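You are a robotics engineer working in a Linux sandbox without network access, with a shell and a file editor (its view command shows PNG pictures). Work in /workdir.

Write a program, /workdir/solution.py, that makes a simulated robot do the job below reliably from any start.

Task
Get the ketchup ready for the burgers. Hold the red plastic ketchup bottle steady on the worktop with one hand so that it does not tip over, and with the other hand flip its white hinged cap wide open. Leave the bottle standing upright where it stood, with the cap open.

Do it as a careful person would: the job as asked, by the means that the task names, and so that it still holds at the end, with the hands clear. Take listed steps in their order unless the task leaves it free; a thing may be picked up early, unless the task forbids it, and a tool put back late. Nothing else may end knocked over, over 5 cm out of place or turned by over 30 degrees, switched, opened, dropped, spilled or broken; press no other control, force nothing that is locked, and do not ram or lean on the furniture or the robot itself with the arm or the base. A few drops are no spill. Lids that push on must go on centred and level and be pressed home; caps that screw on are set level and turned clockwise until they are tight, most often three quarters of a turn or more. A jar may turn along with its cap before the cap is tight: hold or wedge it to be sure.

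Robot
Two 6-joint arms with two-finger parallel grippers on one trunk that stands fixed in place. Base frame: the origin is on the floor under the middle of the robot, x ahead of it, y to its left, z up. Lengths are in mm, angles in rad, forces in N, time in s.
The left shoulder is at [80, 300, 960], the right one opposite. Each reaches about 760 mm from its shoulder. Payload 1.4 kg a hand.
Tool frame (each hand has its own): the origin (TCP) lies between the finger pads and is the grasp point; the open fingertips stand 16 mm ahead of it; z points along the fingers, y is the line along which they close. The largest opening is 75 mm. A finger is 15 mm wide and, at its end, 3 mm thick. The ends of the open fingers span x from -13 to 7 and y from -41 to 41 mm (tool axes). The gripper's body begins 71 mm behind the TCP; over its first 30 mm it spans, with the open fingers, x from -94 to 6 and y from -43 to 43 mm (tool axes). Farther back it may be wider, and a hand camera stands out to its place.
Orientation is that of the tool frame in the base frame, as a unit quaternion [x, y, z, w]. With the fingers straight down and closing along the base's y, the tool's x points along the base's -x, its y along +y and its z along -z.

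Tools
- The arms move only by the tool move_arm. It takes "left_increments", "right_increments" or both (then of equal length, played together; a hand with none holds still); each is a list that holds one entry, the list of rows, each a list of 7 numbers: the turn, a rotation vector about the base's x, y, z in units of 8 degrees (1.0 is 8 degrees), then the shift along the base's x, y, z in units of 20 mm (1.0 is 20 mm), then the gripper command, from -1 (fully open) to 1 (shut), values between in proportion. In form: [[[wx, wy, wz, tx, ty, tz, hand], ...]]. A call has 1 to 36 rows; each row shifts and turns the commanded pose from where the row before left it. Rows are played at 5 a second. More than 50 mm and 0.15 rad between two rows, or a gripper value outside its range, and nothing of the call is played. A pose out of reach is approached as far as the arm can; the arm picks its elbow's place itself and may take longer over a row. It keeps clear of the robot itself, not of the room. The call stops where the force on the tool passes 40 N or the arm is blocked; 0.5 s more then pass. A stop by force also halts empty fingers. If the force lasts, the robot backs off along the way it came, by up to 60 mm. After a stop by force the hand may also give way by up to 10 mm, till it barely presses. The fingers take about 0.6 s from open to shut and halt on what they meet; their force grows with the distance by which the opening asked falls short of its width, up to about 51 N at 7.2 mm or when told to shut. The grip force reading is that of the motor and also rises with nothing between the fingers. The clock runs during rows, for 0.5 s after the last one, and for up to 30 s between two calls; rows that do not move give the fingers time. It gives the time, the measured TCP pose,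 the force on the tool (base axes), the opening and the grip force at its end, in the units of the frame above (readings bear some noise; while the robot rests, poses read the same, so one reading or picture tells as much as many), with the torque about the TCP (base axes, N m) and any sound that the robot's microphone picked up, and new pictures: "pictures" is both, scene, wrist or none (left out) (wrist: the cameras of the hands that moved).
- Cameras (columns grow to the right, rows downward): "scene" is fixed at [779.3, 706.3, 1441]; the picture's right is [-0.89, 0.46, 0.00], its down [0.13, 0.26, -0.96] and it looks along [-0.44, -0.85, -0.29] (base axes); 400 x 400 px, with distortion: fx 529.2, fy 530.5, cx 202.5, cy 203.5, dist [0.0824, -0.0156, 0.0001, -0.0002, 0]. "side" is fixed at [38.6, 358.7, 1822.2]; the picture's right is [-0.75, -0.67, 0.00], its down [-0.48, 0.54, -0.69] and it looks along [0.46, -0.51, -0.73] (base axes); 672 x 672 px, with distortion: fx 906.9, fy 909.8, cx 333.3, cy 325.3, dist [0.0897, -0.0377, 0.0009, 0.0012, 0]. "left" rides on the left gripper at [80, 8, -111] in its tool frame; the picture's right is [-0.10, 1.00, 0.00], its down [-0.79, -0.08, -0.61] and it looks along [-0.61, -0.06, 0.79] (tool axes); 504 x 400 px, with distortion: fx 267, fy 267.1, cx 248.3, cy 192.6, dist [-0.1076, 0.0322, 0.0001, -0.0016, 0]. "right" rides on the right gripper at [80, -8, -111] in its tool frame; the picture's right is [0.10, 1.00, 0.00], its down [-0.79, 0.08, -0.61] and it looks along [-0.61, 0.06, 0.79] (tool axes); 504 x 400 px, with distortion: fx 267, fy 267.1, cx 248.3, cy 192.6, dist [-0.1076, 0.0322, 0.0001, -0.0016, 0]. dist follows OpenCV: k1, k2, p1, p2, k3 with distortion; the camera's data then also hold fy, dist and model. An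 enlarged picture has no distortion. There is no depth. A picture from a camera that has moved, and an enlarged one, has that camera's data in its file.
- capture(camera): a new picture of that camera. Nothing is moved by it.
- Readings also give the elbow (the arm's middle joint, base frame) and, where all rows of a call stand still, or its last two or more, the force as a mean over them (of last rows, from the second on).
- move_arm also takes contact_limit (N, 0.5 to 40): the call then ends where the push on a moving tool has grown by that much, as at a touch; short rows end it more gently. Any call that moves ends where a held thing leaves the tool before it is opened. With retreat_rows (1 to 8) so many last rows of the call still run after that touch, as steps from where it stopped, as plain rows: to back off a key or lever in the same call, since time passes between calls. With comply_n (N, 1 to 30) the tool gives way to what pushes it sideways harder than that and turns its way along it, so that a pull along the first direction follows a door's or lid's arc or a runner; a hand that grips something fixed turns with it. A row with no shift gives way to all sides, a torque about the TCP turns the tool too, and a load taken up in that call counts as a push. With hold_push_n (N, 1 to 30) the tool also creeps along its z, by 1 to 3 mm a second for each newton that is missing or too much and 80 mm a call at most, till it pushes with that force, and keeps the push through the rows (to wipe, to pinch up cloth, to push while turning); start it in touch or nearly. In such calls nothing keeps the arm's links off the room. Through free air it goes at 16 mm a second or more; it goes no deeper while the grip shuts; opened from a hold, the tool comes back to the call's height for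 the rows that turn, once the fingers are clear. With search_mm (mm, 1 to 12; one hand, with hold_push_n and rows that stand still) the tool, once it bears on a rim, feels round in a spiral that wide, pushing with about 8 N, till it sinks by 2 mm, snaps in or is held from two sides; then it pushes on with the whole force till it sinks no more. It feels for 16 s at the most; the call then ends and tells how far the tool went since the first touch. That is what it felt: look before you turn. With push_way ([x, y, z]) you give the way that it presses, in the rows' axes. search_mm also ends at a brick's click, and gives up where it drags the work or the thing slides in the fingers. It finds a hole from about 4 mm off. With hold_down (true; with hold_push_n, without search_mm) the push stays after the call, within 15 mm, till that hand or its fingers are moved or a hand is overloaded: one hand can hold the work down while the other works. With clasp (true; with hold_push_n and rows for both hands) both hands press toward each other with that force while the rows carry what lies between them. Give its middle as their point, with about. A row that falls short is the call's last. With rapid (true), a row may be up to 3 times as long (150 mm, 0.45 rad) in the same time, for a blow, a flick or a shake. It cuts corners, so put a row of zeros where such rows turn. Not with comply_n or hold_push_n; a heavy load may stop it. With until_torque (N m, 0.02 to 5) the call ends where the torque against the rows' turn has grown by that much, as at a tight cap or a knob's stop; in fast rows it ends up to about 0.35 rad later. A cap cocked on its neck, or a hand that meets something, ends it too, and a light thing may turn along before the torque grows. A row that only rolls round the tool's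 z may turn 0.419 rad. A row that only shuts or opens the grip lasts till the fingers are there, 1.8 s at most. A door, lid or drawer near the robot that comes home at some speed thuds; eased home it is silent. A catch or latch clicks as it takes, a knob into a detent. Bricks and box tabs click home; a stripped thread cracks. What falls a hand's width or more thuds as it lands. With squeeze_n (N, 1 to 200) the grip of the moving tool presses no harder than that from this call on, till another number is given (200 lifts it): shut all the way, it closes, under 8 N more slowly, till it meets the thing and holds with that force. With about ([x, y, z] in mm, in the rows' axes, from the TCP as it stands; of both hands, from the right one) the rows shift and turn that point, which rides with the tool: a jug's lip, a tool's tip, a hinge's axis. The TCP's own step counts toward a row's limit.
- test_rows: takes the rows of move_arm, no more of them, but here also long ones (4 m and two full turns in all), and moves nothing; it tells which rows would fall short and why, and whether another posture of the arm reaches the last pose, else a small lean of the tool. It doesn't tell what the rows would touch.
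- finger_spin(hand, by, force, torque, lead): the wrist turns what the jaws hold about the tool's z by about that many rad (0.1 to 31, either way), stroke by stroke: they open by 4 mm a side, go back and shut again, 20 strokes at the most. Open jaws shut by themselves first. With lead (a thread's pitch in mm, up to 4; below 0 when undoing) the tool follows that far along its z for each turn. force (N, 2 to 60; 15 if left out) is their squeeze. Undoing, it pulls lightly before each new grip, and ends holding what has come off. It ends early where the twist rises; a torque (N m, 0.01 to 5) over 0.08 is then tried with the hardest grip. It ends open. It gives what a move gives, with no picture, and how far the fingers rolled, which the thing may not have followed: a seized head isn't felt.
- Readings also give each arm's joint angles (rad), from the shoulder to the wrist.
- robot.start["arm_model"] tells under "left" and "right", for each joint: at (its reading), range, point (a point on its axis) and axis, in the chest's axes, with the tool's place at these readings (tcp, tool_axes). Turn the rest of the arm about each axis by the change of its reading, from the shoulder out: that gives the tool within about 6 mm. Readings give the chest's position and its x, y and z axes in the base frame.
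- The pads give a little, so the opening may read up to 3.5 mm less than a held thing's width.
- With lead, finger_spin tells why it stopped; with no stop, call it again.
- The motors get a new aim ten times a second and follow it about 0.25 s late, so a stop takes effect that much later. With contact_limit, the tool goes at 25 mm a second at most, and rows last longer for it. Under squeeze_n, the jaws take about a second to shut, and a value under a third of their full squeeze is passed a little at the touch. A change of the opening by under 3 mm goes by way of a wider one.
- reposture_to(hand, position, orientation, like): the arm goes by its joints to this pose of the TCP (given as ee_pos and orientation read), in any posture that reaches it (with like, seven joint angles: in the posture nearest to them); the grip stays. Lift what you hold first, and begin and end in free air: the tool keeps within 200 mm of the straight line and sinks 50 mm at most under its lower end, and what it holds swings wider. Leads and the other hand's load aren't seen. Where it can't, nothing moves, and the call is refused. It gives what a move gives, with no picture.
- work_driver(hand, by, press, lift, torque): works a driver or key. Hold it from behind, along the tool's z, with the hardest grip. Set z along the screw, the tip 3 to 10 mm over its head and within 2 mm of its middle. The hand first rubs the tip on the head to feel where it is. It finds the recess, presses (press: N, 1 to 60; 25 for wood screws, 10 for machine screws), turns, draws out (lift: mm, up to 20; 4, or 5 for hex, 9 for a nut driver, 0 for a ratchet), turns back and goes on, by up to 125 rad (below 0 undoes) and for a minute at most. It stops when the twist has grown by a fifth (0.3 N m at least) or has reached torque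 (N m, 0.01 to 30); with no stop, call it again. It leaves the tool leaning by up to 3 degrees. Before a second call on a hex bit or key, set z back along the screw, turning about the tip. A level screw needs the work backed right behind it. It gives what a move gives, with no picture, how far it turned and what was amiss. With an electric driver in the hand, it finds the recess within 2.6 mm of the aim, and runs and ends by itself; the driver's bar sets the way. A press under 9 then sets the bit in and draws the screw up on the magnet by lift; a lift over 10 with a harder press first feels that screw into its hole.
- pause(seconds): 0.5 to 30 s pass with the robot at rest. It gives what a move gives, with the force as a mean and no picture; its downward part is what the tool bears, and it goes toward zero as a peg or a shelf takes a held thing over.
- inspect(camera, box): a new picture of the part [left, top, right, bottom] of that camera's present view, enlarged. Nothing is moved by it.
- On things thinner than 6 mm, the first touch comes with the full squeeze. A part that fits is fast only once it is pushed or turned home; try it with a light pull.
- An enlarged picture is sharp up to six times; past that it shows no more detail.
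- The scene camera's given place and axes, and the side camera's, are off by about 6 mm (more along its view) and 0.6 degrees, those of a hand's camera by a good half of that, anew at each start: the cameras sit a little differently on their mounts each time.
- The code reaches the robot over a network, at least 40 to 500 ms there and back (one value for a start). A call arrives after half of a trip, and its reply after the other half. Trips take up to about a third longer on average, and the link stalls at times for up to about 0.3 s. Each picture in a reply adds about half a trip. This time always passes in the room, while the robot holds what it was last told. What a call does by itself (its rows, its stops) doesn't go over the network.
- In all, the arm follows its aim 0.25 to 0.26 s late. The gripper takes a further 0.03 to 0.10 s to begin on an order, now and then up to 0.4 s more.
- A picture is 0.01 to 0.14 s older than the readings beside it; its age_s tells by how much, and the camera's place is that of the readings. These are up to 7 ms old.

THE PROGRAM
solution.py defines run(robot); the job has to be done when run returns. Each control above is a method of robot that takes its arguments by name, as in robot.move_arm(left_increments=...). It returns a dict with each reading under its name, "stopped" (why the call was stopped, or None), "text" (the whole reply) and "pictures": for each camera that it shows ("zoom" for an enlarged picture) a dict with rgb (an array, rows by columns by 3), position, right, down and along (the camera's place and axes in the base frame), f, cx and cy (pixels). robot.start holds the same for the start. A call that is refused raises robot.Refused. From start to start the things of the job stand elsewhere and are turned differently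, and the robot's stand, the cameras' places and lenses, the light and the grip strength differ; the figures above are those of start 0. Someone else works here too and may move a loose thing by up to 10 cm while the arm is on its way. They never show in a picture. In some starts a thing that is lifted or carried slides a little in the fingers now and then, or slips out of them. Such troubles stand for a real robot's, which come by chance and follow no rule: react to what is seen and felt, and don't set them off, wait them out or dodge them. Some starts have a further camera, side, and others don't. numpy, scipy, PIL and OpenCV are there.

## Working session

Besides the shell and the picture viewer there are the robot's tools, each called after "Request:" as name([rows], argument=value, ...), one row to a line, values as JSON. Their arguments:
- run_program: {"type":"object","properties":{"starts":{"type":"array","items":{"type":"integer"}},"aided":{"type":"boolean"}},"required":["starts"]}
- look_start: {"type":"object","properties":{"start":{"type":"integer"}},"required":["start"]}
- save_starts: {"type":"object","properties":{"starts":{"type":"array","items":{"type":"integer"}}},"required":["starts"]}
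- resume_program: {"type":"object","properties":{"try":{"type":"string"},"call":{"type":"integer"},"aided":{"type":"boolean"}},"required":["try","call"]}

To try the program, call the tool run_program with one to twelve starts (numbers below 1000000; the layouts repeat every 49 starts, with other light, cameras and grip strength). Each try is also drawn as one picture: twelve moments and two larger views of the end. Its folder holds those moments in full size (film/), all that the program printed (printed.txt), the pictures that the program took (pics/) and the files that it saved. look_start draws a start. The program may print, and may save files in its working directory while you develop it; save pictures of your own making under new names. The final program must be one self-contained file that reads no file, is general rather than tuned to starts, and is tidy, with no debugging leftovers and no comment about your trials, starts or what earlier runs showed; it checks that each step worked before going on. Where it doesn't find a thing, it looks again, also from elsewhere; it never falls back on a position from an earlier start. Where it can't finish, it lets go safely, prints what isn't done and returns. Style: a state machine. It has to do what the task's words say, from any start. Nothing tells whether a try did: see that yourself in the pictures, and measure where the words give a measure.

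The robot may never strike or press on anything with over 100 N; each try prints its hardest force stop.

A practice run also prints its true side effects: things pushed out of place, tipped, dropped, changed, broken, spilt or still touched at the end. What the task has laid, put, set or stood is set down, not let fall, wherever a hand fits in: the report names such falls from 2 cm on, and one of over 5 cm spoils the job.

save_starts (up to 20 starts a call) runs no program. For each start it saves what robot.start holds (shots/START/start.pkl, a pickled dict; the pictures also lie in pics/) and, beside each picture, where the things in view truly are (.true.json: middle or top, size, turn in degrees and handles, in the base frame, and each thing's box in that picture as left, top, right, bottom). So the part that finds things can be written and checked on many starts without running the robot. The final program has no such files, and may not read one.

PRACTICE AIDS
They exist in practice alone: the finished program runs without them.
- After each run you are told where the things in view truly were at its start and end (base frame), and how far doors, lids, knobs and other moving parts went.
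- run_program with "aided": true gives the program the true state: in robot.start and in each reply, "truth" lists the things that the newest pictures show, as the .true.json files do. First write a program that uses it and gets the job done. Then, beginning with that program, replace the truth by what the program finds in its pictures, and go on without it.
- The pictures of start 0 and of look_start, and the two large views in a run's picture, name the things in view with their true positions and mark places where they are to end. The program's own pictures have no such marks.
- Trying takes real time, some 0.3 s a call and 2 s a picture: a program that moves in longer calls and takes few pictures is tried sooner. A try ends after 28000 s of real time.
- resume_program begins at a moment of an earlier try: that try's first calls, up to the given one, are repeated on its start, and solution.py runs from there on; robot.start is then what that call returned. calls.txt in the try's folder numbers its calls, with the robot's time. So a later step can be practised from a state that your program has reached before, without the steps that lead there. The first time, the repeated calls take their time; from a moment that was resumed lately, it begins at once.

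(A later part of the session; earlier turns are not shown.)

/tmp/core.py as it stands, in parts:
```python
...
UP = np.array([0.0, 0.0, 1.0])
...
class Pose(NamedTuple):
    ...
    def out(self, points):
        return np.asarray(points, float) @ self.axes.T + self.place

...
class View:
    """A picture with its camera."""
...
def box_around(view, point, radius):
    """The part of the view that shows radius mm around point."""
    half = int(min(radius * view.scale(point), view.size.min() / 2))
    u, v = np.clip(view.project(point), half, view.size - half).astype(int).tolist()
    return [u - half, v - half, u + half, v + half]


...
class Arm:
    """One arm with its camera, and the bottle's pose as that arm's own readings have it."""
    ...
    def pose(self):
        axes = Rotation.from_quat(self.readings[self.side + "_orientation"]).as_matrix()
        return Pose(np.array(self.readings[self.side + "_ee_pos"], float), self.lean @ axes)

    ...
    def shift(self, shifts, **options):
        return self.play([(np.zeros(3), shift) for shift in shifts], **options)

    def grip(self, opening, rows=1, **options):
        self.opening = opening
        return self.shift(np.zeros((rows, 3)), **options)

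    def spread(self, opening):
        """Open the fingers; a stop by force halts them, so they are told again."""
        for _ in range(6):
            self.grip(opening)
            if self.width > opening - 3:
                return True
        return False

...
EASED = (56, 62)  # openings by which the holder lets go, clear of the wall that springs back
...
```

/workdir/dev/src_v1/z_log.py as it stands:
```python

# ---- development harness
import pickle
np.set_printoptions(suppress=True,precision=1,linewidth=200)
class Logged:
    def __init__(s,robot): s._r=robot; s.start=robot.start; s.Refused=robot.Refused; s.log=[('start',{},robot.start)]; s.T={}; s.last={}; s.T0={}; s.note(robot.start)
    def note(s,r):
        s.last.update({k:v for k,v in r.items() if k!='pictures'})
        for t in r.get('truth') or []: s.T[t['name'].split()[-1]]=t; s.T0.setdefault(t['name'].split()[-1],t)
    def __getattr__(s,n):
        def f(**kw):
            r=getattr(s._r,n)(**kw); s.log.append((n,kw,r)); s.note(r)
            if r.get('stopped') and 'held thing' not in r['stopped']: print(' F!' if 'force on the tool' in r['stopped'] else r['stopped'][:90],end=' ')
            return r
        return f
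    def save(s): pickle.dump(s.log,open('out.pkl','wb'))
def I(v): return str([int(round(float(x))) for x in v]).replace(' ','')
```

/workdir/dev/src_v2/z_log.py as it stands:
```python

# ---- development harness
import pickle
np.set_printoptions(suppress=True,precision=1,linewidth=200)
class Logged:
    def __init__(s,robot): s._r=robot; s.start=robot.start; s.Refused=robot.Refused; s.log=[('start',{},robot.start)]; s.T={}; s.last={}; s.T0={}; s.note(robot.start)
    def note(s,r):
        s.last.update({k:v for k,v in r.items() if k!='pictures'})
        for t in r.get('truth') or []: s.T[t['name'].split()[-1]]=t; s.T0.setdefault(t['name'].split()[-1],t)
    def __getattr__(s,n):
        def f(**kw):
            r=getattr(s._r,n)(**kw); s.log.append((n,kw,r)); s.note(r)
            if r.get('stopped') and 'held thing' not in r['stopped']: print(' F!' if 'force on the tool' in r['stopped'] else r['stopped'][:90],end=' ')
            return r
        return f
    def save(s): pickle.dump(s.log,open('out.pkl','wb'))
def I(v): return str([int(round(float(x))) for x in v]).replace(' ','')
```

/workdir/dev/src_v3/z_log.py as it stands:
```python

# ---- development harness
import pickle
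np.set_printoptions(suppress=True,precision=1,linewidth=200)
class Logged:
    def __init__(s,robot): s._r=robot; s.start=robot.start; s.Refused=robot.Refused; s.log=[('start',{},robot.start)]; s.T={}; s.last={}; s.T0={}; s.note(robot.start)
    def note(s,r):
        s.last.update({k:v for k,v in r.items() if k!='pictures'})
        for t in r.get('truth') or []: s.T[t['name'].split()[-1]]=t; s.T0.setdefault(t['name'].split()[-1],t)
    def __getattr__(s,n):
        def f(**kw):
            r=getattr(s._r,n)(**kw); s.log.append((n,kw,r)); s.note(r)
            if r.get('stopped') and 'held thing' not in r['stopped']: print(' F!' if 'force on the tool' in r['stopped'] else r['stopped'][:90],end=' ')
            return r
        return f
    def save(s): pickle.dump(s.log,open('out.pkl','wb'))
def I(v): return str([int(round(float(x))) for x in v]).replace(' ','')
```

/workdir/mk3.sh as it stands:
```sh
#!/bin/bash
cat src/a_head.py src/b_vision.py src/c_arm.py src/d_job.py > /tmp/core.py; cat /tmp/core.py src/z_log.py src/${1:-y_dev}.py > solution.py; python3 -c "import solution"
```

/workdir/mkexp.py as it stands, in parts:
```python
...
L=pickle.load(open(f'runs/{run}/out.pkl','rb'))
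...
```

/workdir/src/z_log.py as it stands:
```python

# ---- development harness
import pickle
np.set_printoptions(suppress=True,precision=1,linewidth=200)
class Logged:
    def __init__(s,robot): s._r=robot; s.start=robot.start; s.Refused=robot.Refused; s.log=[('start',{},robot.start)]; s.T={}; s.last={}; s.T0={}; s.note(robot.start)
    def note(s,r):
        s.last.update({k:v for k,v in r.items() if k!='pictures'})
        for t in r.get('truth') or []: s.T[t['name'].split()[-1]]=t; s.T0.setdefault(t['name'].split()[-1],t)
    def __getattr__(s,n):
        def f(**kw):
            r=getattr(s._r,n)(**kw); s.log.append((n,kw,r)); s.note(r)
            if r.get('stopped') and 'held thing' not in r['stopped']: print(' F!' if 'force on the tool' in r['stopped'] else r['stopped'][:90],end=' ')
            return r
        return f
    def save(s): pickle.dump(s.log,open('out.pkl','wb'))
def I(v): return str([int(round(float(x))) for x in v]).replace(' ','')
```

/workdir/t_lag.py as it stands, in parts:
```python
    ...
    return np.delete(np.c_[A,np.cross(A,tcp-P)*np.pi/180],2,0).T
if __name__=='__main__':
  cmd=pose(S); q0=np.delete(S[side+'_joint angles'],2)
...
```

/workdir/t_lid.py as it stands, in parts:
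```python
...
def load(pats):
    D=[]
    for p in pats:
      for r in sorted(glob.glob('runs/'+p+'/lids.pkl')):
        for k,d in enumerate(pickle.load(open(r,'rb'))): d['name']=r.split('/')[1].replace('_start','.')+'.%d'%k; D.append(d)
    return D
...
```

View /workdir/runs/077_start6067/film.png

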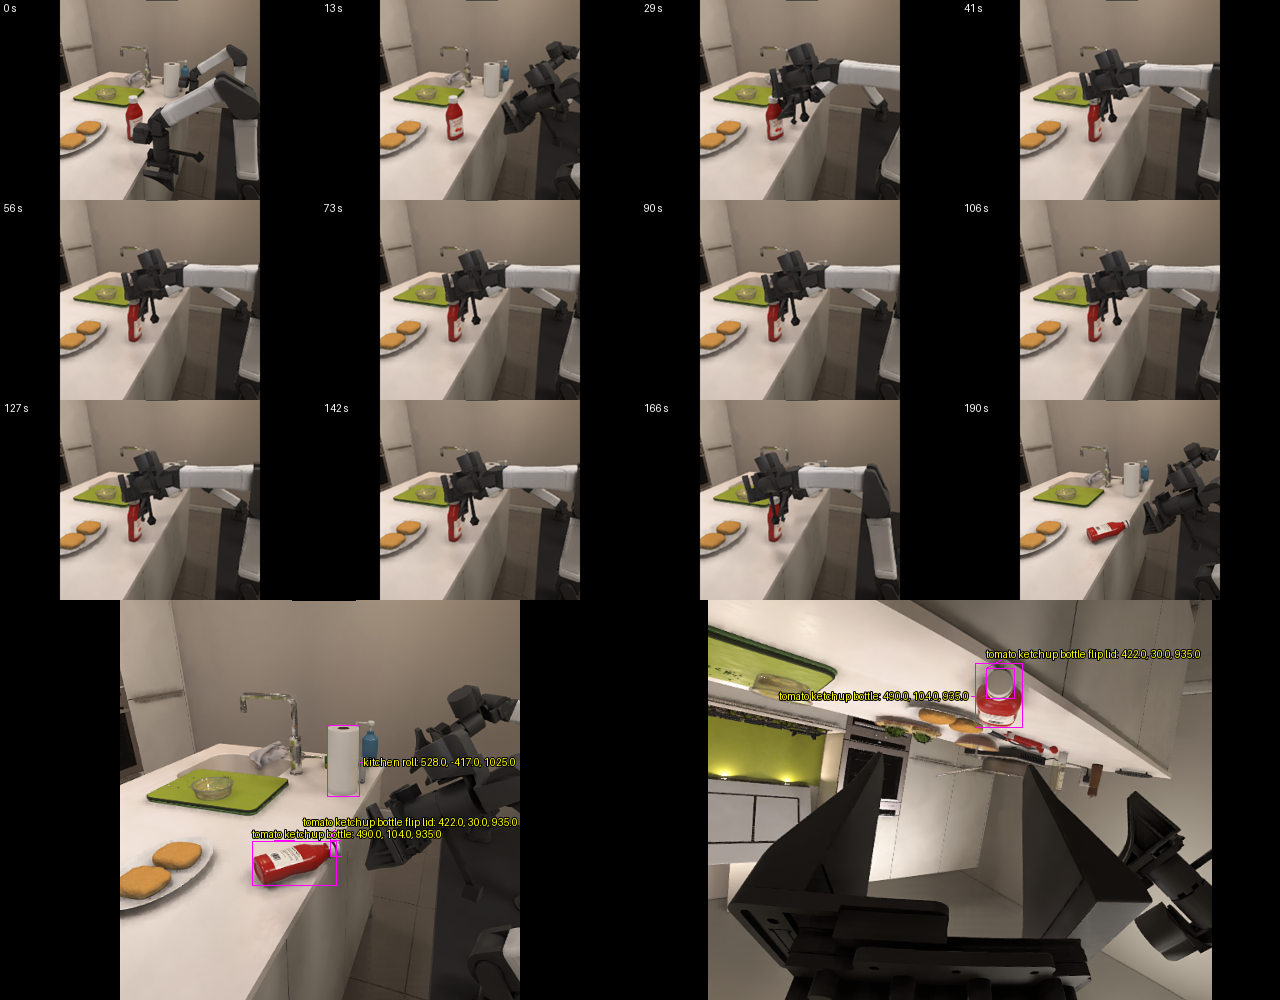

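View /workdir/runs/077_start6073/film.png

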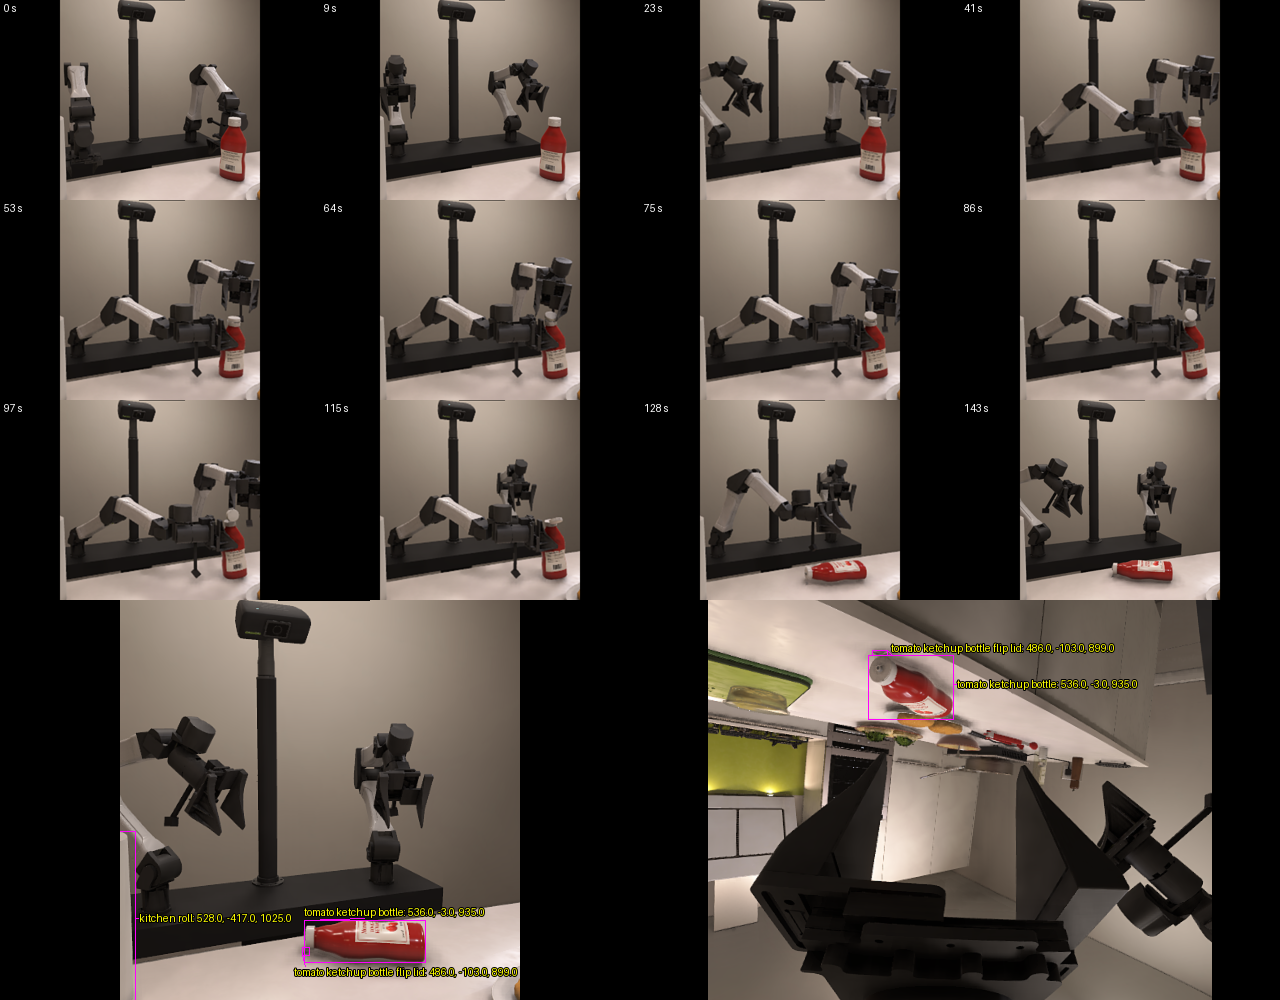

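```bash
cd /workdir; ./mk3.sh y_dev; for s in 6067 6073; do ls runs/077_start$s/pics | grep png | tr '\n' ' ' | sed 's/.png//g'; echo; done
```

```text
000_left 000_right 000_scene 000_side 006_scene 008_left 009_zoom 011_right 012_zoom 015_left 017_left 021_right 023_right 026_right 030_right 043_left 044_zoom 066_left 067_zoom 089_left 090_zoom 111_left 112_zoom 135_left 136_zoom 158_left 159_zoom 180_left 181_zoom 201_left 202_zoom 222_left 223_zoom 229_right 231_right 233_right 
000_left 000_right 000_scene 000_side 006_scene 008_left 009_zoom 012_right 013_zoom 015_left 018_left 021_right 024_right 026_right 030_right 044_left 045_zoom 047_left 048_zoom 059_left 061_zoom 064_left 065_zoom 077_left 078_zoom 102_left 103_zoom 109_right 116_right 119_right 121_right 124_right 
```

Request:
run_program(starts=[6067,6073,6065], aided=true)

```text
start 6067: the program ran to its end; ended at 92 s after 97 calls; force stops 1, the hardest at 40 N; side effects: none; picture: runs/078_start6067/film.png
truly, at the start (base frame, mm): tomato ketchup bottle middle [542.0, 142.0, 1008.0], turned -114.0 degrees; tomato ketchup bottle flip lid middle [542.0, 142.0, 1110.0], turned to -0.0 degrees (shut 0.0, open 150.0); kitchen roll middle [528.0, -417.0, 1025.0], turned -60.0 degrees; dish brush middle [500.0, -625.0, 930.0], turned -78.0 degrees
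truly, at the end (base frame, mm): tomato ketchup bottle middle [550.0, 140.0, 1010.0]; tomato ketchup bottle flip lid middle [583.0, 118.0, 1113.0], turned to 150.0 degrees (shut 0.0, open 150.0); kitchen roll middle [528.0, -417.0, 1025.0], turned -60.0 degrees
truly, parts that move: tomato ketchup bottle flip lid turns from 0 (shut) to 150 (open) degrees: -0 at the start, -0 to 150 on the way, 150 at the end
right 30 -40 20: 75 88 88 80 61 36 turn 29/30 ;
LID 0/0 fit 49 [8,-3,118] 21N  H20 [-1,-2,179]; F!   [-7,-10,198];
LID 91/93 fit 76 [7,-3,117] 17N 18 8 16 10 13 12 12 12 11 10 tip [2,51,216] [7,-3,118]
LID 150/150 fit 74 [7,-2,118] 16N  turn -30/-29 ; tilt [1,-2]/ [4,0] 50; tilt [-1,-1]/ [2,1] 46; tilt [-1,-1]/ [2,1] 44; 73 away [8,0,-2] [8,-2,2];
LID 150/147 fit 68 [86,0,183] 0N Done: the bottle stands in place, its cap about 147 degrees open.

start 6073: the program ran to its end; ended at 209 s after 157 calls; force stops 1, the hardest at 40 N; side effects: none; picture: runs/078_start6073/film.png
truly, at the start (base frame, mm): tomato ketchup bottle middle [599.0, 156.0, 1008.0], turned -146.0 degrees; tomato ketchup bottle flip lid middle [599.0, 156.0, 1110.0], turned to -0.0 degrees (shut 0.0, open 150.0); kitchen roll middle [528.0, -417.0, 1025.0], turned -60.0 degrees; dish brush middle [500.0, -625.0, 930.0], turned -78.0 degrees
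truly, at the end (base frame, mm): tomato ketchup bottle middle [599.0, 143.0, 1010.0]; tomato ketchup bottle flip lid middle [619.0, 109.0, 1113.0], turned to 150.0 degrees (shut 0.0, open 150.0); kitchen roll middle [528.0, -417.0, 1025.0], turned -60.0 degrees
truly, parts that move: tomato ketchup bottle flip lid turns from 0 (shut) to 150 (open) degrees: -0 at the start, -0 to 150 on the way, 150 at the end
right 45 -30 10: 97 93 94 94 79 55 turn 45/45 ;
LID 0/0 fit 56 [6,-8,117] 21N  H20 [-2,-4,174]; F!   [20,0,212];
LID 53/39 fit 40 [11,0,118] 18N 5 7 8 11 12 11 13 16 12 17 tip [0,50,206] [10,0,117]
LID 136/123 fit 48 [10,0,117] 17N 10 14 12 12 12 10 13 13 12 14 tip [-1,54,204] [11,1,118]
LID 124/108 fit 51 [11,1,118] 18N 12 13 10 14 10 14 10 14 12 16 tip [0,52,215] [11,1,118]
LID 150/147 fit 60 [11,1,118] 17N  turn -46/-45 ; tilt [5,-4]/ [3,-4] 47; tilt [4,-3]/ [1,-3] 48; tilt [3,-3]/ [1,-2] 51; 84 away [26,-9,-3] [21,-14,2]; 64 52 tilt [0,0]/ [1,0] 51; 88 away [4,-9,-3] [0,-13,2];
LID 150/150 fit 84 [92,-2,182] 0N Done: the bottle stands in place, its cap about 150 degrees open.

start 6065: the program ran to its end; ended at 126 s after 120 calls; force stops 0; side effects: none; picture: runs/078_start6065/film.png
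truly, at the start (base frame, mm): tomato ketchup bottle middle [505.0, -4.0, 1008.0], turned 141.0 degrees; tomato ketchup bottle flip lid middle [505.0, -4.0, 1110.0], turned to -0.0 degrees (shut 0.0, open 150.0); kitchen roll middle [378.0, -417.0, 1025.0], turned -60.0 degrees; mayonnaise tub middle [778.0, -197.0, 946.0], turned -90.0 degrees; pale chopping board middle [791.0, -268.0, 911.0], turned -89.0 degrees; chopping board middle [795.0, -271.0, 920.0], turned -88.0 degrees; tap lever middle [604.0, -595.0, 965.0], turned to -0.0 degrees (shut 0.0, open 50.0); bun top middle [631.0, 282.0, 931.0]; tap spout middle [709.0, -535.0, 1183.0], turned to 0.0 degrees (shut -35.0, open 35.0); serving platter middle [632.0, 225.0, 920.0], turned -90.0 degrees; bun top middle [631.0, 169.0, 931.0]; tongs middle [568.0, 566.0, 925.0], turned 92.0 degrees; dish brush middle [350.0, -625.0, 930.0], turned -78.0 degrees
truly, at the end (base frame, mm): tomato ketchup bottle middle [507.0, -1.0, 1010.0]; tomato ketchup bottle flip lid middle [482.0, -32.0, 1113.0], turned to 150.0 degrees (shut 0.0, open 150.0); kitchen roll middle [364.0, -417.0, 1025.0], turned -45.0 degrees; bun top middle [631.0, 169.0, 931.0]; serving platter middle [632.0, 225.0, 920.0], turned -90.0 degrees; bun top middle [631.0, 282.0, 931.0]
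truly, parts that move: tomato ketchup bottle flip lid turns from 0 (shut) to 150 (open) degrees: -0 at the start, -0 to 150 on the way, 150 at the end; tap lever turns from 0 (shut) to 50 (open) degrees: -0 at the start, -0 to -0 on the way, -0 at the end; tap spout turns from -35 (shut) to 35 (open) degrees: 0 at the start, 0 to 0 on the way, 0 at the end
left -50 -100 20: 58 100 90 92 78 64 turn -46/-50 ;
LID -0/0 fit 88 [11,-7,117] 20N  H20 [-3,-1,180];  [-3,-2,238];
LID 1/0 fit 86 [5,7,117] 21N  up [-1,23,213];
LID 33/30 fit 82 [7,5,118] 22N  up [-3,29,248];
LID 44/48 fit 77 [7,4,118] 22N 10 11 12 14 9 12 11 13 12 10 tip [6,49,216] [8,2,116]
LID 150/147 fit 78 [9,1,115] 17N  turn 47/46 ; tilt [1,-1]/ [2,0] 53; 77 away [8,-1,-2] [2,3,2];
LID 150/150 fit 80 [95,0,180] 0N Done: the bottle stands in place, its cap about 150 degrees open.
```

```bash
cd /workdir; cat > /tmp/m.py <<'E'
import cv2,numpy as np,sys
def sheet(run,names,out,n=4,sz=(378,300)):
    ims=[]
    for k in names:
        im=cv2.imread(f'runs/{run}/pics/{k}.png'); s=sz[1]/im.shape[0]; im=cv2.resize(im,None,fx=s,fy=s,interpolation=cv2.INTER_AREA); c=np.zeros((sz[1],sz[0],3),np.uint8); c[:,:im.shape[1]]=im[:,:sz[0]]; cv2.putText(c,k,(4,14),0,.5,(0,255,255)); ims.append(c)
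    while len(ims)%n: ims.append(ims[0]*0)
    cv2.imwrite(out,np.vstack([np.hstack(ims[i:i+n]) for i in range(0,len(ims),n)]))
if __name__=='__main__': sheet(sys.argv[1],sys.argv[3:],sys.argv[2])
E
cp /tmp/m.py psheet.py
python3 psheet.py 077_start6067 /tmp/a.png 043_left 044_zoom 067_zoom 136_zoom 223_zoom 229_right 231_right 233_right
python3 psheet.py 077_start6073 /tmp/b.png 030_right 102_left 109_right 116_right; tail -18 runs/077_start6073/calls.txt | tr '\n' ';'; tail -22 runs/077_start6067/calls.txt | tr '\n' ';'
```

```text
88 118.0 s move_arm;89 119.3 s move_arm;90 119.7 s capture;91 121.5 s move_arm;92 123.0 s move_arm;93 124.5 s move_arm;94 126.6 s move_arm;95 127.8 s move_arm;96 128.2 s capture;97 131.3 s move_arm;98 131.7 s capture;99 134.1 s move_arm;100 134.5 s capture;101 137.5 s move_arm;102 137.9 s capture;103 139.8 s move_arm;104 140.9 s move_arm;105 142.6 s move_arm;190 165.2 s move_arm;191 166.0 s move_arm;192 167.1 s move_arm;193 168.7 s move_arm;194 170.3 s move_arm;195 170.3 s capture;196 170.5 s inspect;197 171.7 s move_arm;198 173.7 s move_arm;199 175.7 s move_arm;200 176.5 s move_arm;201 176.5 s capture;202 178.5 s move_arm;203 178.6 s capture;204 180.6 s move_arm;205 180.6 s capture;206 182.0 s move_arm;207 183.0 s move_arm;208 184.0 s move_arm;209 185.7 s move_arm;210 186.6 s move_arm;211 189.8 s move_arm;
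```

View /tmp/a.png

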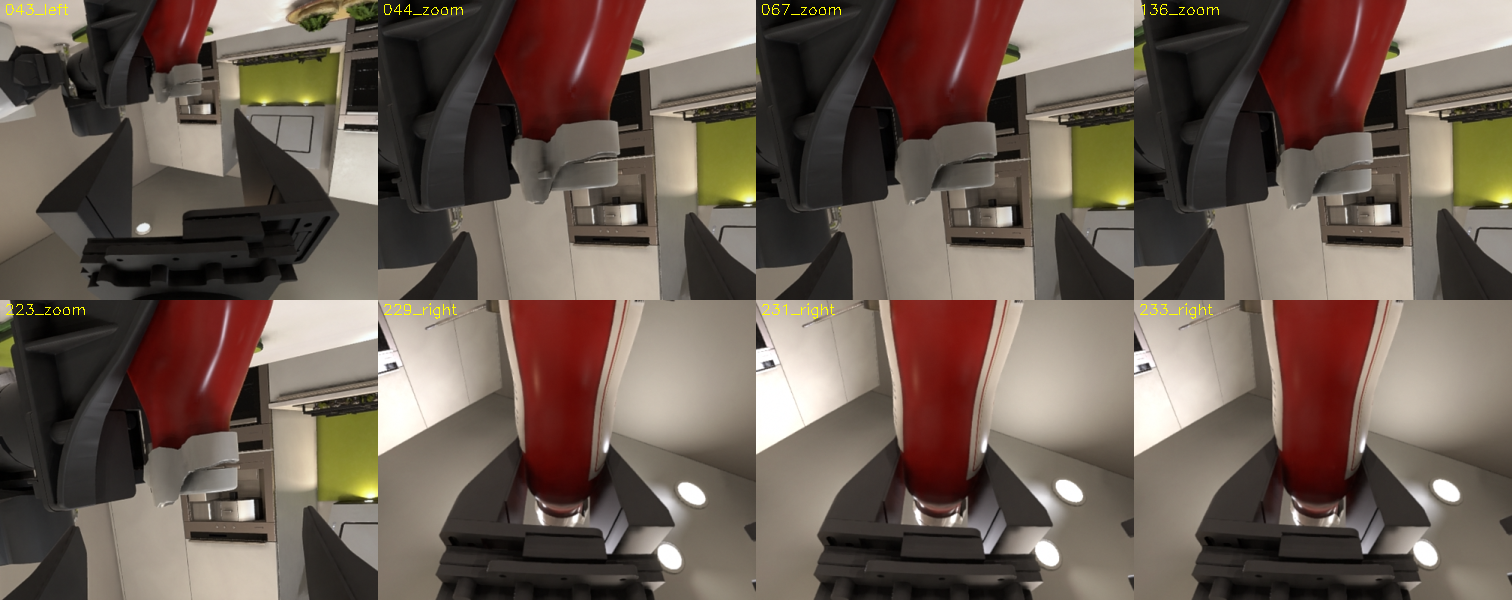

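View /tmp/b.png

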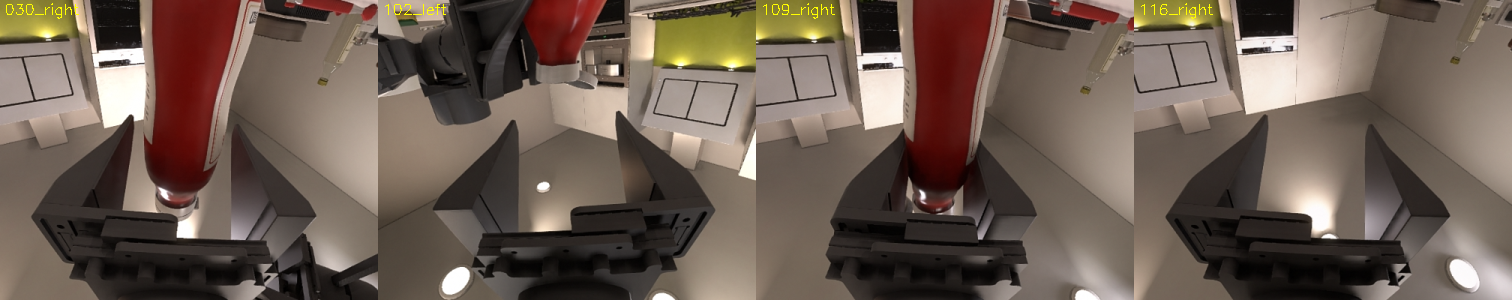

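```bash
cd /workdir; ls runs/078_start6067/pics | grep png | head -18 | tr '\n' ' '; python3 psheet.py 077_start6067 /tmp/a.png 015_left 017_left 026_right 030_right ../../078_start6067/pics/$(ls runs/078_start6067/pics | grep left.png | sed -n 5p | sed 's/.png//') $(ls runs/078_start6067/pics | grep right.png | sed -n 5,7p | sed 's/.png//; s#^#../../078_start6067/pics/#'); cat runs/077_start6067/pics/030_right.json; head -42 runs/077_start6067/calls.txt | tr '\n' ';'; python3 trace.py 078_start6067 both 14 42; sed -n 84,97p runs/077_start6073/calls.txt
```

```text
000_left.png 000_right.png 000_scene.png 000_side.png 006_scene.png 008_left.png 009_zoom.png 011_right.png 013_zoom.png 015_left.png 017_left.png 021_right.png 023_right.png 026_right.png 030_right.png 043_left.png 044_zoom.png 047_left.png {"position": [502.4, 30.4, 941.4], "right": [-0.8972, 0.4208, -0.1344], "down": [-0.3639, -0.5317, 0.7648], "along": [0.2505, 0.7351, 0.6301], "f": 267.0, "cx": 248.3, "cy": 192.6, "fy": 267.1, "dist": [-0.1076, 0.0322, 0.0001, -0.0016, 0], "model": "radial", "age_s": 0.048}1 1.4 s move_arm;2 3.9 s move_arm;3 5.3 s move_arm;4 7.8 s move_arm;5 7.9 s capture;6 9.6 s move_arm;7 9.7 s capture;8 10.1 s inspect;9 12.7 s move_arm;10 12.7 s capture;11 13.2 s inspect;12 15.6 s move_arm;13 15.6 s capture;14 17.3 s move_arm;15 17.4 s capture;16 18.6 s move_arm;17 20.6 s move_arm;18 20.7 s capture;19 22.8 s move_arm;20 22.9 s capture;21 24.3 s move_arm;22 24.4 s capture;23 26.0 s move_arm;24 26.8 s move_arm;25 27.5 s move_arm;26 27.6 s capture;27 28.5 s move_arm;28 29.4 s move_arm;29 30.1 s move_arm;30 30.9 s move_arm;31 32.9 s move_arm;32 34.8 s move_arm;33 35.7 s move_arm;34 36.5 s move_arm;35 37.2 s move_arm;36 38.4 s move_arm;37 38.5 s capture;38 38.7 s inspect;39 39.8 s move_arm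;40 40.6 s move_arm;41 41.4 s move_arm;42 42.1 s move_arm;14    truth [542.0, 142.0, 1008.0] [560.0, 134.0, 1107.0] 245 0.0 -0.0 None
14 l 5 [-3,-10,-8] [105,-17,19] -> [466,186,1116] [-35,16,3] w75 F [-5,-2,-4] 
16 l 3 [2,0,1] [-4,5,57] -> [464,190,1175] [-34,16,5] w75 F [-3,0,-3] 
17 r 7 [14,-10,13] [133,107,-19] -> [351,-52,1071] [56,18,2] w75 F [-4,0,-1] 
19 r 8 [15,-12,12] [146,99,-20] -> [498,46,1051] [67,-2,-2] w75 F [-7,-3,0] 
21 r 3 [0,-1,-1] [15,30,-21] -> [512,74,1030] [66,-2,-2] w75 F [-6,-4,1] 
23 r 5 [-1,0,-1] [26,59,-3] -> [540,134,1033] [65,-3,-3] w75 F [-5,-5,0] 
24 r 1 [-1,1,0] [-1,-1,-6] -> [540,135,1032] [65,-3,-3] w75 F [3,2,1] 
25 r 1 [0,1,0] [-2,-2,-4] -> [538,134,1023] [65,-2,-3] w75 F [3,1,3] 
27 r 1 [0,0,0] [1,-3,4] -> [538,132,1023] [65,-2,-3] w75 F [-2,-1,-1] 
28 r 1 [0,0,0] [1,-1,4] -> [539,131,1023] [65,-1,-2] w75 F [0,0,-2] 
29 r 1 [0,0,0] [0,-1,4] -> [540,130,1022] [65,-1,-2] w75 F [2,2,1] 
30 r 1 [0,-1,0] [0,1,6] -> [540,130,1024] [65,-2,-3] w75 F [4,4,0] 
31    truth [539.0, 144.0, 1009.0] [554.0, 137.0, 1107.0] 245 0.0 -0.0 1127.0
31 r 1 [0,0,0] [0,0,0] -> [537,132,1024] [66,-2,-2] w44 F [2,2,1] 
32    truth [537.0, 147.0, 1009.0] [555.0, 148.0, 1106.0] 274 0.0 -0.0 1128.0
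32 r 7 [0,0,30] [5,-1,0] -> [539,130,1022] [95,-1,-1] w42 F [-12,-6,0] 
33 r 1 [-1,-2,0] [5,-1,0] -> [540,131,1023] [96,0,-2] w42 F [-15,-6,1] 
34 r 1 [0,0,0] [0,0,0] -> [539,131,1023] [96,0,-2] w42 F [-8,-4,0] 
35 r 1 [0,-1,-1] [5,-1,-1] -> [541,130,1023] [96,0,-3] w42 F [-2,-1,0] 
36 l 3 [0,1,1] [18,-14,-27] -> [482,180,1152] [-33,17,5] w75 F [-3,2,-1] 
39 l 4 [-1,0,0] [14,-16,-46] -> [498,165,1107] [-33,17,5] w62 F [-1,0,3] 
42 l 3 [0,0,0] [27,-20,-2] -> [524,145,1099] [-34,18,4] w62 F [-4,2,-3] 
84 110.0 s capture
85 110.6 s inspect
86 112.2 s move_arm
87 115.1 s move_arm
88 118.0 s move_arm
89 119.3 s move_arm
90 119.7 s capture
91 121.5 s move_arm
92 123.0 s move_arm
93 124.5 s move_arm
94 126.6 s move_arm
95 127.8 s move_arm
96 128.2 s capture
97 131.3 s move_arm
```

View /tmp/a.png

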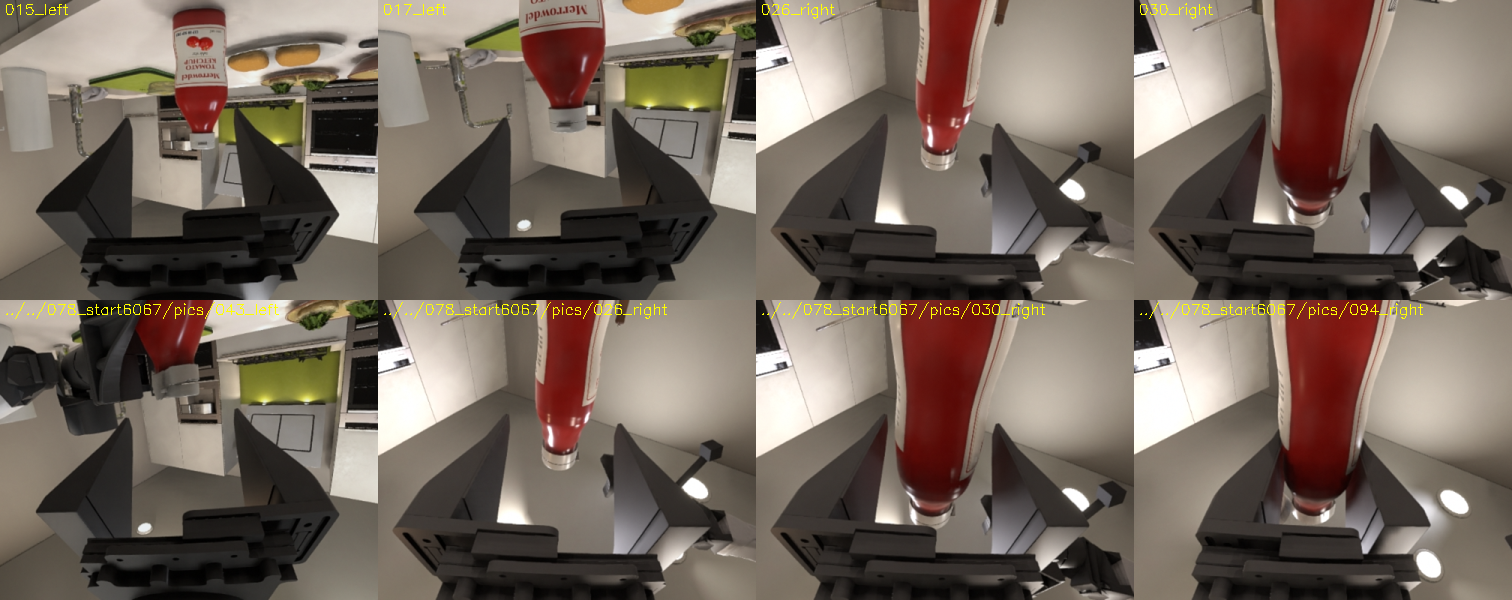

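```bash
cd /workdir; cat mkexp.py; cat > /tmp/body.py <<'E'

def run(robot):
    r=Logged(robot); A=Arm(r,'right',dict(robot.start))
    def st(t):
        r.capture(camera='right'); T=r.T
        print(t,I(A.pose.place),'w%.0f %.0fN'%(A.width,A.squeeze),I(A.readings['right_contact_force']),T['bottle']['centre'],T['bottle'].get('top_z'),T['lid']['pivot'])
    try:
        st('0')
        for o in EASED: A.grip(o,2); st(o)
        A.spread(75); st(75)
        z=A.pose.axes[:,2]
        for k in range(3): A.shift([-15*z]*2); st('b')
    finally: r.save()
E
cat /tmp/core.py src/z_log.py /tmp/body.py > solution.py
cat > t_top.py <<'E'
import pickle,glob,numpy as np
for f in sorted(glob.glob('runs/0[4-9]*/out.pkl')):
    try: L=pickle.load(open(f,'rb'))
    except Exception: continue
    for i,(n,kw,r) in enumerate(L):
        if kw.get('squeeze_n') in (25,) and r.get('truth'):
            sd='left' if 'left_increments' in kw else 'right'
            tops=[t.get('top_z') for _,_,q in L[i:i+6] for t in q.get('truth') or [] if t['name'].endswith('bottle')]
            z0=[t['centre'][2] for t in L[0][2]['truth'] if t['name'].endswith('bottle')]
            tops=[t-z0[0]-100 for t in tops if t] if z0 else []
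            if tops: print(f[5:-8].replace('_start',':'),int(max(tops)),int(r[sd+'_grip_width']),end=' | ')
            break
E
python3 t_top.py
```

```text
import pickle,sys
# usage: mkexp.py RUN POINT CAMS RAD SIZE  < body using C(i), shot(tag), grip(side,opening,rows)
run,P,cams,rad,size=sys.argv[1:6]
L=pickle.load(open(f'runs/{run}/out.pkl','rb'))
calls=[(n,kw) for n,kw,r in L]
body=''.join('        '+l for l in sys.stdin)
open('solution.py','w').write(open('/tmp/core.py').read()+'''
CALLS=%r
def run(robot):
    ims=[]; V={}; last={}
    def shot(tag,side='left'):
        row=[]; T={}
        for cam in %r:
            v=View(robot.capture(camera=cam)['pictures'][cam]) if cam not in V or cam in ('left','right') else V[cam]; V[cam]=v
            r=robot.inspect(camera=cam,box=box_around(v,np.array(%s,float),%s)); im=cv2.resize((255*(r['pictures']['zoom']['rgb'][...,::-1]/255)**.7).astype(np.uint8),(%s,)*2,interpolation=cv2.INTER_AREA); row.append(im[::-1,::-1] if cam in ('left','right') else im)
            T.update({t['name'].split()[-1]:t for t in r.get('truth') or []})
        print(tag,T.get('bottle',{}).get('centre'),T.get('lid',{}).get('pivot'),T.get('lid',{}).get('axis'),T.get('lid',{}).get('now'),*[last.get(side+k) for k in ('_ee_pos','_grip_width','_grasp_force')])
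        ims.append(np.vstack(row))
    def C(*I):
        for i in I: last.update(getattr(robot,CALLS[i][0])(**CALLS[i][1]))
    def grip(side,openings,**kw): last.update(robot.move_arm(**{side+'_increments':[[[0]*6+[1-2*o/75] for o in openings]]},**kw))
    try:
%s
    finally: cv2.imwrite('m.png',np.hstack(ims))
'''%(calls,cams.split(','),P,rad,size,body))
046:0 16 43 | 046:14 17 42 | 046:2 25 42 | 046:34 21 42 | 046:35 17 42 | 046:4 19 42 | 047:1 18 42 | 047:12 13 40 | 047:13 15 42 | 047:29 18 42 | 047:3 19 42 | 047:35 17 42 | 047:38 11 43 | 047:44 16 41 | 047:45 14 43 | 047:6 16 43 | 048:16 19 40 | 048:24 17 42 | 048:31 19 42 | 048:43 21 43 | 048:48 23 42 | 048:5 21 43 | 048:7 23 41 | 048:9 20 42 | 049:10 18 41 | 049:11 22 41 | 049:15 17 43 | 049:17 21 42 | 049:18 20 40 | 049:19 16 43 | 049:20 14 0 | 049:21 17 41 | 049:22 22 42 | 049:8 18 41 | 051:2001 20 43 | 051:2002 25 41 | 051:2004 15 42 | 051:2005 17 44 | 051:2009 14 42 | 051:2011 18 43 | 051:2014 17 43 | 051:2015 19 42 | 051:2017 15 41 | 051:2018 17 43 | 054:2014 19 43 | 054:2015 15 42 | 054:2017 19 42 | 054:3048 13 42 | 054:3050 17 41 | 054:3055 24 42 | 054:3058 17 42 | 054:3059 24 44 | 054:3067 18 43 | 054:3085 19 43 | 066:4031 -5 40 | 067:4020 22 43 | 067:4031 17 42 | 067:4062 16 41 | 067:4073 19 43 | 067:4075 16 41 | 067:4080 22 42 | 067:4111 16 41 | 067:4122 16 42 | 067:4124 22 40 | 067:4129 23 43 | 078:6065 17 41 | 078:6067 20 43 | 078:6073 16 41 | 
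```

Request:
resume_program(try="077_start6073", call=90, aided=true)

```text
start 6073: the program ran to its end; ended at 132 s after 13 calls; force stops 1, the hardest at 40 N; side effects: none; picture: runs/079_start6073/film.png
truly, at the start (base frame, mm): tomato ketchup bottle middle [599.0, 156.0, 1008.0], turned -146.0 degrees; tomato ketchup bottle flip lid middle [599.0, 156.0, 1110.0], turned to -0.0 degrees (shut 0.0, open 150.0); kitchen roll middle [528.0, -417.0, 1025.0], turned -60.0 degrees; dish brush middle [500.0, -625.0, 930.0], turned -78.0 degrees
truly, at the end (base frame, mm): tomato ketchup bottle middle [608.0, 142.0, 1010.0]; tomato ketchup bottle flip lid middle [623.0, 106.0, 1113.0], turned to 150.0 degrees (shut 0.0, open 150.0); bun top middle [781.0, 169.0, 931.0]; serving platter middle [782.0, 225.0, 920.0], turned -90.0 degrees; bun top middle [781.0, 282.0, 931.0]
truly, parts that move: tomato ketchup bottle flip lid turns from 0 (shut) to 150 (open) degrees: -0 at the start, -0 to 150 on the way, 150 at the end
0 [591,146,1034] w38 18N [4,-1,0] [602.0, 145.0, 1010.0] 1110.0 [604.0, 128.0, 1108.0]
56 [589,148,1035] w56 0N [0,-1,2] [606.0, 146.0, 1010.0] 1110.0 [612.0, 132.0, 1107.0]
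62 [589,149,1038] w62 0N [2,0,1] [607.0, 145.0, 1010.0] 1110.0 [613.0, 130.0, 1107.0]
75 [588,150,1039] w75 0N [0,0,1] [608.0, 143.0, 1010.0] 1109.0 [616.0, 124.0, 1106.0]
b [560,139,1024] w75 0N [7,6,-3] [608.0, 143.0, 1010.0] 1109.0 [615.0, 125.0, 1106.0]
b [536,124,1025] w75 0N [6,5,-1] [608.0, 142.0, 1010.0] 1109.0 [616.0, 124.0, 1106.0]
b [512,109,1025] w75 0N [5,5,-1] [608.0, 142.0, 1010.0] 1109.0 [616.0, 124.0, 1106.0]
```

```bash
cd /workdir; cat > /tmp/body.py <<'E'

def run(robot):
    r=Logged(robot); A=Arm(r,'right',dict(robot.start))
    def st(t):
        T=r.T
        print(t,A.readings['clock'],I(A.pose.place),'w%.0f %.0fN'%(A.width,A.squeeze),I(A.readings['right_contact_force']),T['bottle']['centre'],T['bottle'].get('top_z'),T['lid']['pivot'])
    try:
        st('0')
        for o in EASED: A.grip(o,2); st(o)
        A.spread(75); st(75)
        z=A.pose.axes[:,2]*[1,1,0]
        A.shift([-13*z]*6); st('b')
        A.shift([-12*z+18*UP]*2); st('c')
    finally: r.save()
E
cat /tmp/core.py src/z_log.py /tmp/body.py > solution.py; cat runs/077_start6073/pics/{030,109,116}_right.json | sed 's/"f":[^}]*}/\n/g'
```

```text
{"position": [505.0, 86.5, 947.1], "right": [-0.5302, 0.8399, -0.1159], "down": [-0.5986, -0.274, 0.7528], "along": [0.6005, 0.4685, 0.648], 
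{"position": [502.8, 80.8, 950.0], "right": [-0.5063, 0.8523, -0.1309], "down": [-0.5998, -0.239, 0.7636], "along": [0.6195, 0.4652, 0.6322], 
{"position": [417.5, 30.9, 978.5], "right": [-0.5074, 0.8546, -0.1103], "down": [-0.6187, -0.2722, 0.7371], "along": [0.5999, 0.4422, 0.6668], 
```

Request:
resume_program(try="077_start6073", call=90, aided=true)

```text
start 6073: the program ran to its end; ended at 128 s after 5 calls; force stops 1, the hardest at 40 N; side effects: ketchup tipped; ketchup was pushed out of place; picture: runs/080_start6073/film.png
truly, at the start (base frame, mm): tomato ketchup bottle middle [599.0, 156.0, 1008.0], turned -146.0 degrees; tomato ketchup bottle flip lid middle [599.0, 156.0, 1110.0], turned to -0.0 degrees (shut 0.0, open 150.0); kitchen roll middle [528.0, -417.0, 1025.0], turned -60.0 degrees; dish brush middle [500.0, -625.0, 930.0], turned -78.0 degrees
truly, at the end (base frame, mm): tomato ketchup bottle middle [634.0, 129.0, 935.0]; tomato ketchup bottle flip lid middle [637.0, 18.0, 968.0], turned to 125.4 degrees (shut 0.0, open 150.0); bun top middle [813.0, 179.0, 932.0]; serving platter middle [812.0, 236.0, 920.0], turned -83.0 degrees; bun top middle [803.0, 290.0, 931.0]
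truly, parts that move: tomato ketchup bottle flip lid turns from 0 (shut) to 150 (open) degrees: -0 at the start, -0 to 150 on the way, 125.4 at the end
0 119.7 [591,146,1034] w39 18N [2,0,1] [602.0, 145.0, 1010.0] 1110.0 [604.0, 128.0, 1108.0]
56 121.3 [588,150,1038] w56 0N [2,2,1] [609.0, 141.0, 1010.0] 1110.0 [616.0, 120.0, 1106.0]
 F! 62 123.1 [589,135,1011] w63 1N [-8,-8,0] [631.0, 131.0, 971.0] 1016.0 [632.0, 38.0, 1007.0]
75 124.4 [589,138,1019] w75 0N [-2,-3,0] [634.0, 129.0, 935.0] 961.0 [636.0, 32.0, 953.0]
b 126.5 [520,106,1015] w75 0N [5,5,-1] [634.0, 129.0, 935.0] 961.0 [636.0, 32.0, 953.0]
c 127.8 [502,96,1058] w75 0N [4,4,0] [634.0, 129.0, 935.0] 961.0 [636.0, 32.0, 953.0]
```

```bash
cd /workdir; cat > /tmp/body2.py <<'E'

def run(robot):
    r=Logged(robot); A=Arm(r,'right',dict(robot.start))
    def st(t):
        r.capture(camera='right'); T=r.T
        print(t,A.readings['clock'],I(A.pose.place),'w%.0f %.0fN'%(A.width,A.squeeze),I(A.readings['right_contact_force']),T['bottle']['centre'],T['bottle'].get('top_z'),T['lid']['pivot'])
    try: st('0')
    finally: r.save()
E
cat /tmp/core.py src/z_log.py /tmp/body2.py > solution.py
```

```text
(no output)
```

Request:
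resume_program(try="077_start6073", call=93, aided=true)

```text
start 6073: the program ran to its end; ended at 125 s after 1 calls; force stops 0; side effects: ketchup is still touched; picture: runs/081_start6073/film.png
truly, at the start (base frame, mm): tomato ketchup bottle middle [599.0, 156.0, 1008.0], turned -146.0 degrees; tomato ketchup bottle flip lid middle [599.0, 156.0, 1110.0], turned to -0.0 degrees (shut 0.0, open 150.0); kitchen roll middle [528.0, -417.0, 1025.0], turned -60.0 degrees; dish brush middle [500.0, -625.0, 930.0], turned -78.0 degrees
truly, at the end (base frame, mm): tomato ketchup bottle middle [619.0, 163.0, 1015.0]; tomato ketchup bottle flip lid middle [627.0, 105.0, 1109.0], turned to 150.0 degrees (shut 0.0, open 150.0); bun top middle [781.0, 169.0, 931.0]; serving platter middle [782.0, 225.0, 920.0], turned -90.0 degrees; bun top middle [781.0, 282.0, 931.0]; tongs middle [718.0, 566.0, 925.0], turned 92.0 degrees
truly, parts that move: tomato ketchup bottle flip lid turns from 0 (shut) to 150 (open) degrees: -0 at the start, -0 to 150 on the way, 150 at the end
0 124.5 [583,159,1053] w74 0N [-1,1,-1] [620.0, 161.0, 1015.0] 1116.0 [632.0, 121.0, 1104.0]
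```

```bash
cd /workdir; cat > /tmp/body2.py <<'E'

def run(robot):
    r=Logged(robot); A=Arm(r,'right',dict(robot.start)); ims=[]
    def st(t):
        T=r.T
        print(t,A.readings['clock'],I(A.pose.place),'w%.0f %.0fN'%(A.width,A.squeeze),I(A.readings['right_contact_force']),T['bottle']['centre'],T['bottle'].get('top_z'),T['lid']['pivot'])
    try:
        ims.append(r.inspect(camera='right',box=[120,60,380,320])['pictures']['zoom']['rgb']); st('0')
        for cam in ('scene','side','left'):
            v=View(r.capture(camera=cam)['pictures'][cam]); ims.append(r.inspect(camera=cam,box=box_around(v,np.array([600,148,1045.]),85))['pictures']['zoom']['rgb'])
        st('1')
        cv2.imwrite('m.png',np.hstack([cv2.resize((255*(i[...,::-1]/255)**.6).astype(np.uint8),(420,420),interpolation=cv2.INTER_AREA) for i in ims]))
    finally: r.save()
E
cat /tmp/core.py src/z_log.py /tmp/body2.py > solution.py
```

```text
(no output)
```

Request:
resume_program(try="077_start6073", call=93, aided=true)

```text
start 6073: the program ran to its end; ended at 129 s after 7 calls; force stops 0; side effects: ketchup is still touched; picture: runs/082_start6073/film.png
truly, at the start (base frame, mm): tomato ketchup bottle middle [599.0, 156.0, 1008.0], turned -146.0 degrees; tomato ketchup bottle flip lid middle [599.0, 156.0, 1110.0], turned to -0.0 degrees (shut 0.0, open 150.0); kitchen roll middle [528.0, -417.0, 1025.0], turned -60.0 degrees; dish brush middle [500.0, -625.0, 930.0], turned -78.0 degrees
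truly, at the end (base frame, mm): tomato ketchup bottle middle [611.0, 156.0, 1010.0]; tomato ketchup bottle flip lid middle [640.0, 129.0, 1113.0], turned to 150.0 degrees (shut 0.0, open 150.0); bun top middle [781.0, 169.0, 931.0]; serving platter middle [782.0, 225.0, 920.0], turned -90.0 degrees; bun top middle [781.0, 282.0, 931.0]; tongs middle [718.0, 566.0, 925.0], turned 92.0 degrees
truly, parts that move: tomato ketchup bottle flip lid turns from 0 (shut) to 150 (open) degrees: -0 at the start, -0 to 150 on the way, 150 at the end
0 124.5 [583,159,1053] w74 0N [-1,1,-1] [620.0, 161.0, 1015.0] 1116.0 [632.0, 121.0, 1104.0]
1 124.5 [583,159,1053] w74 0N [-1,1,-1] [612.0, 157.0, 1010.0] 1110.0 [629.0, 144.0, 1107.0]
```

Request:
resume_program(try="077_start6073", call=90, aided=true)

```text
start 6073: the program ran to its end; ended at 124 s after 7 calls; force stops 0; side effects: ketchup is still touched; picture: runs/083_start6073/film.png
truly, at the start (base frame, mm): tomato ketchup bottle middle [599.0, 156.0, 1008.0], turned -146.0 degrees; tomato ketchup bottle flip lid middle [599.0, 156.0, 1110.0], turned to -0.0 degrees (shut 0.0, open 150.0); kitchen roll middle [528.0, -417.0, 1025.0], turned -60.0 degrees; dish brush middle [500.0, -625.0, 930.0], turned -78.0 degrees
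truly, at the end (base frame, mm): tomato ketchup bottle middle [602.0, 145.0, 1010.0]; tomato ketchup bottle flip lid middle [612.0, 111.0, 1115.0], turned to 150.0 degrees (shut 0.0, open 150.0); bun top middle [781.0, 169.0, 931.0]; serving platter middle [782.0, 225.0, 920.0], turned -90.0 degrees; bun top middle [781.0, 282.0, 931.0]; tongs middle [718.0, 566.0, 925.0], turned 92.0 degrees
truly, parts that move: tomato ketchup bottle flip lid turns from 0 (shut) to 150 (open) degrees: -0 at the start, -0 to 150 on the way, 150 at the end
0 119.7 [591,146,1034] w39 18N [2,0,1] [602.0, 145.0, 1010.0] 1110.0 [604.0, 128.0, 1108.0]
1 119.7 [591,146,1034] w39 18N [2,0,1] [602.0, 145.0, 1010.0] 1109.0 [604.0, 128.0, 1107.0]
```

```bash
cd /workdir; python3 -c "
import cv2,numpy as np
cv2.imwrite('/tmp/a.png',np.vstack([cv2.imread(f'runs/{r}_start6073/m.png') for r in ('083','082')]))"
```

```text
(no output)
```

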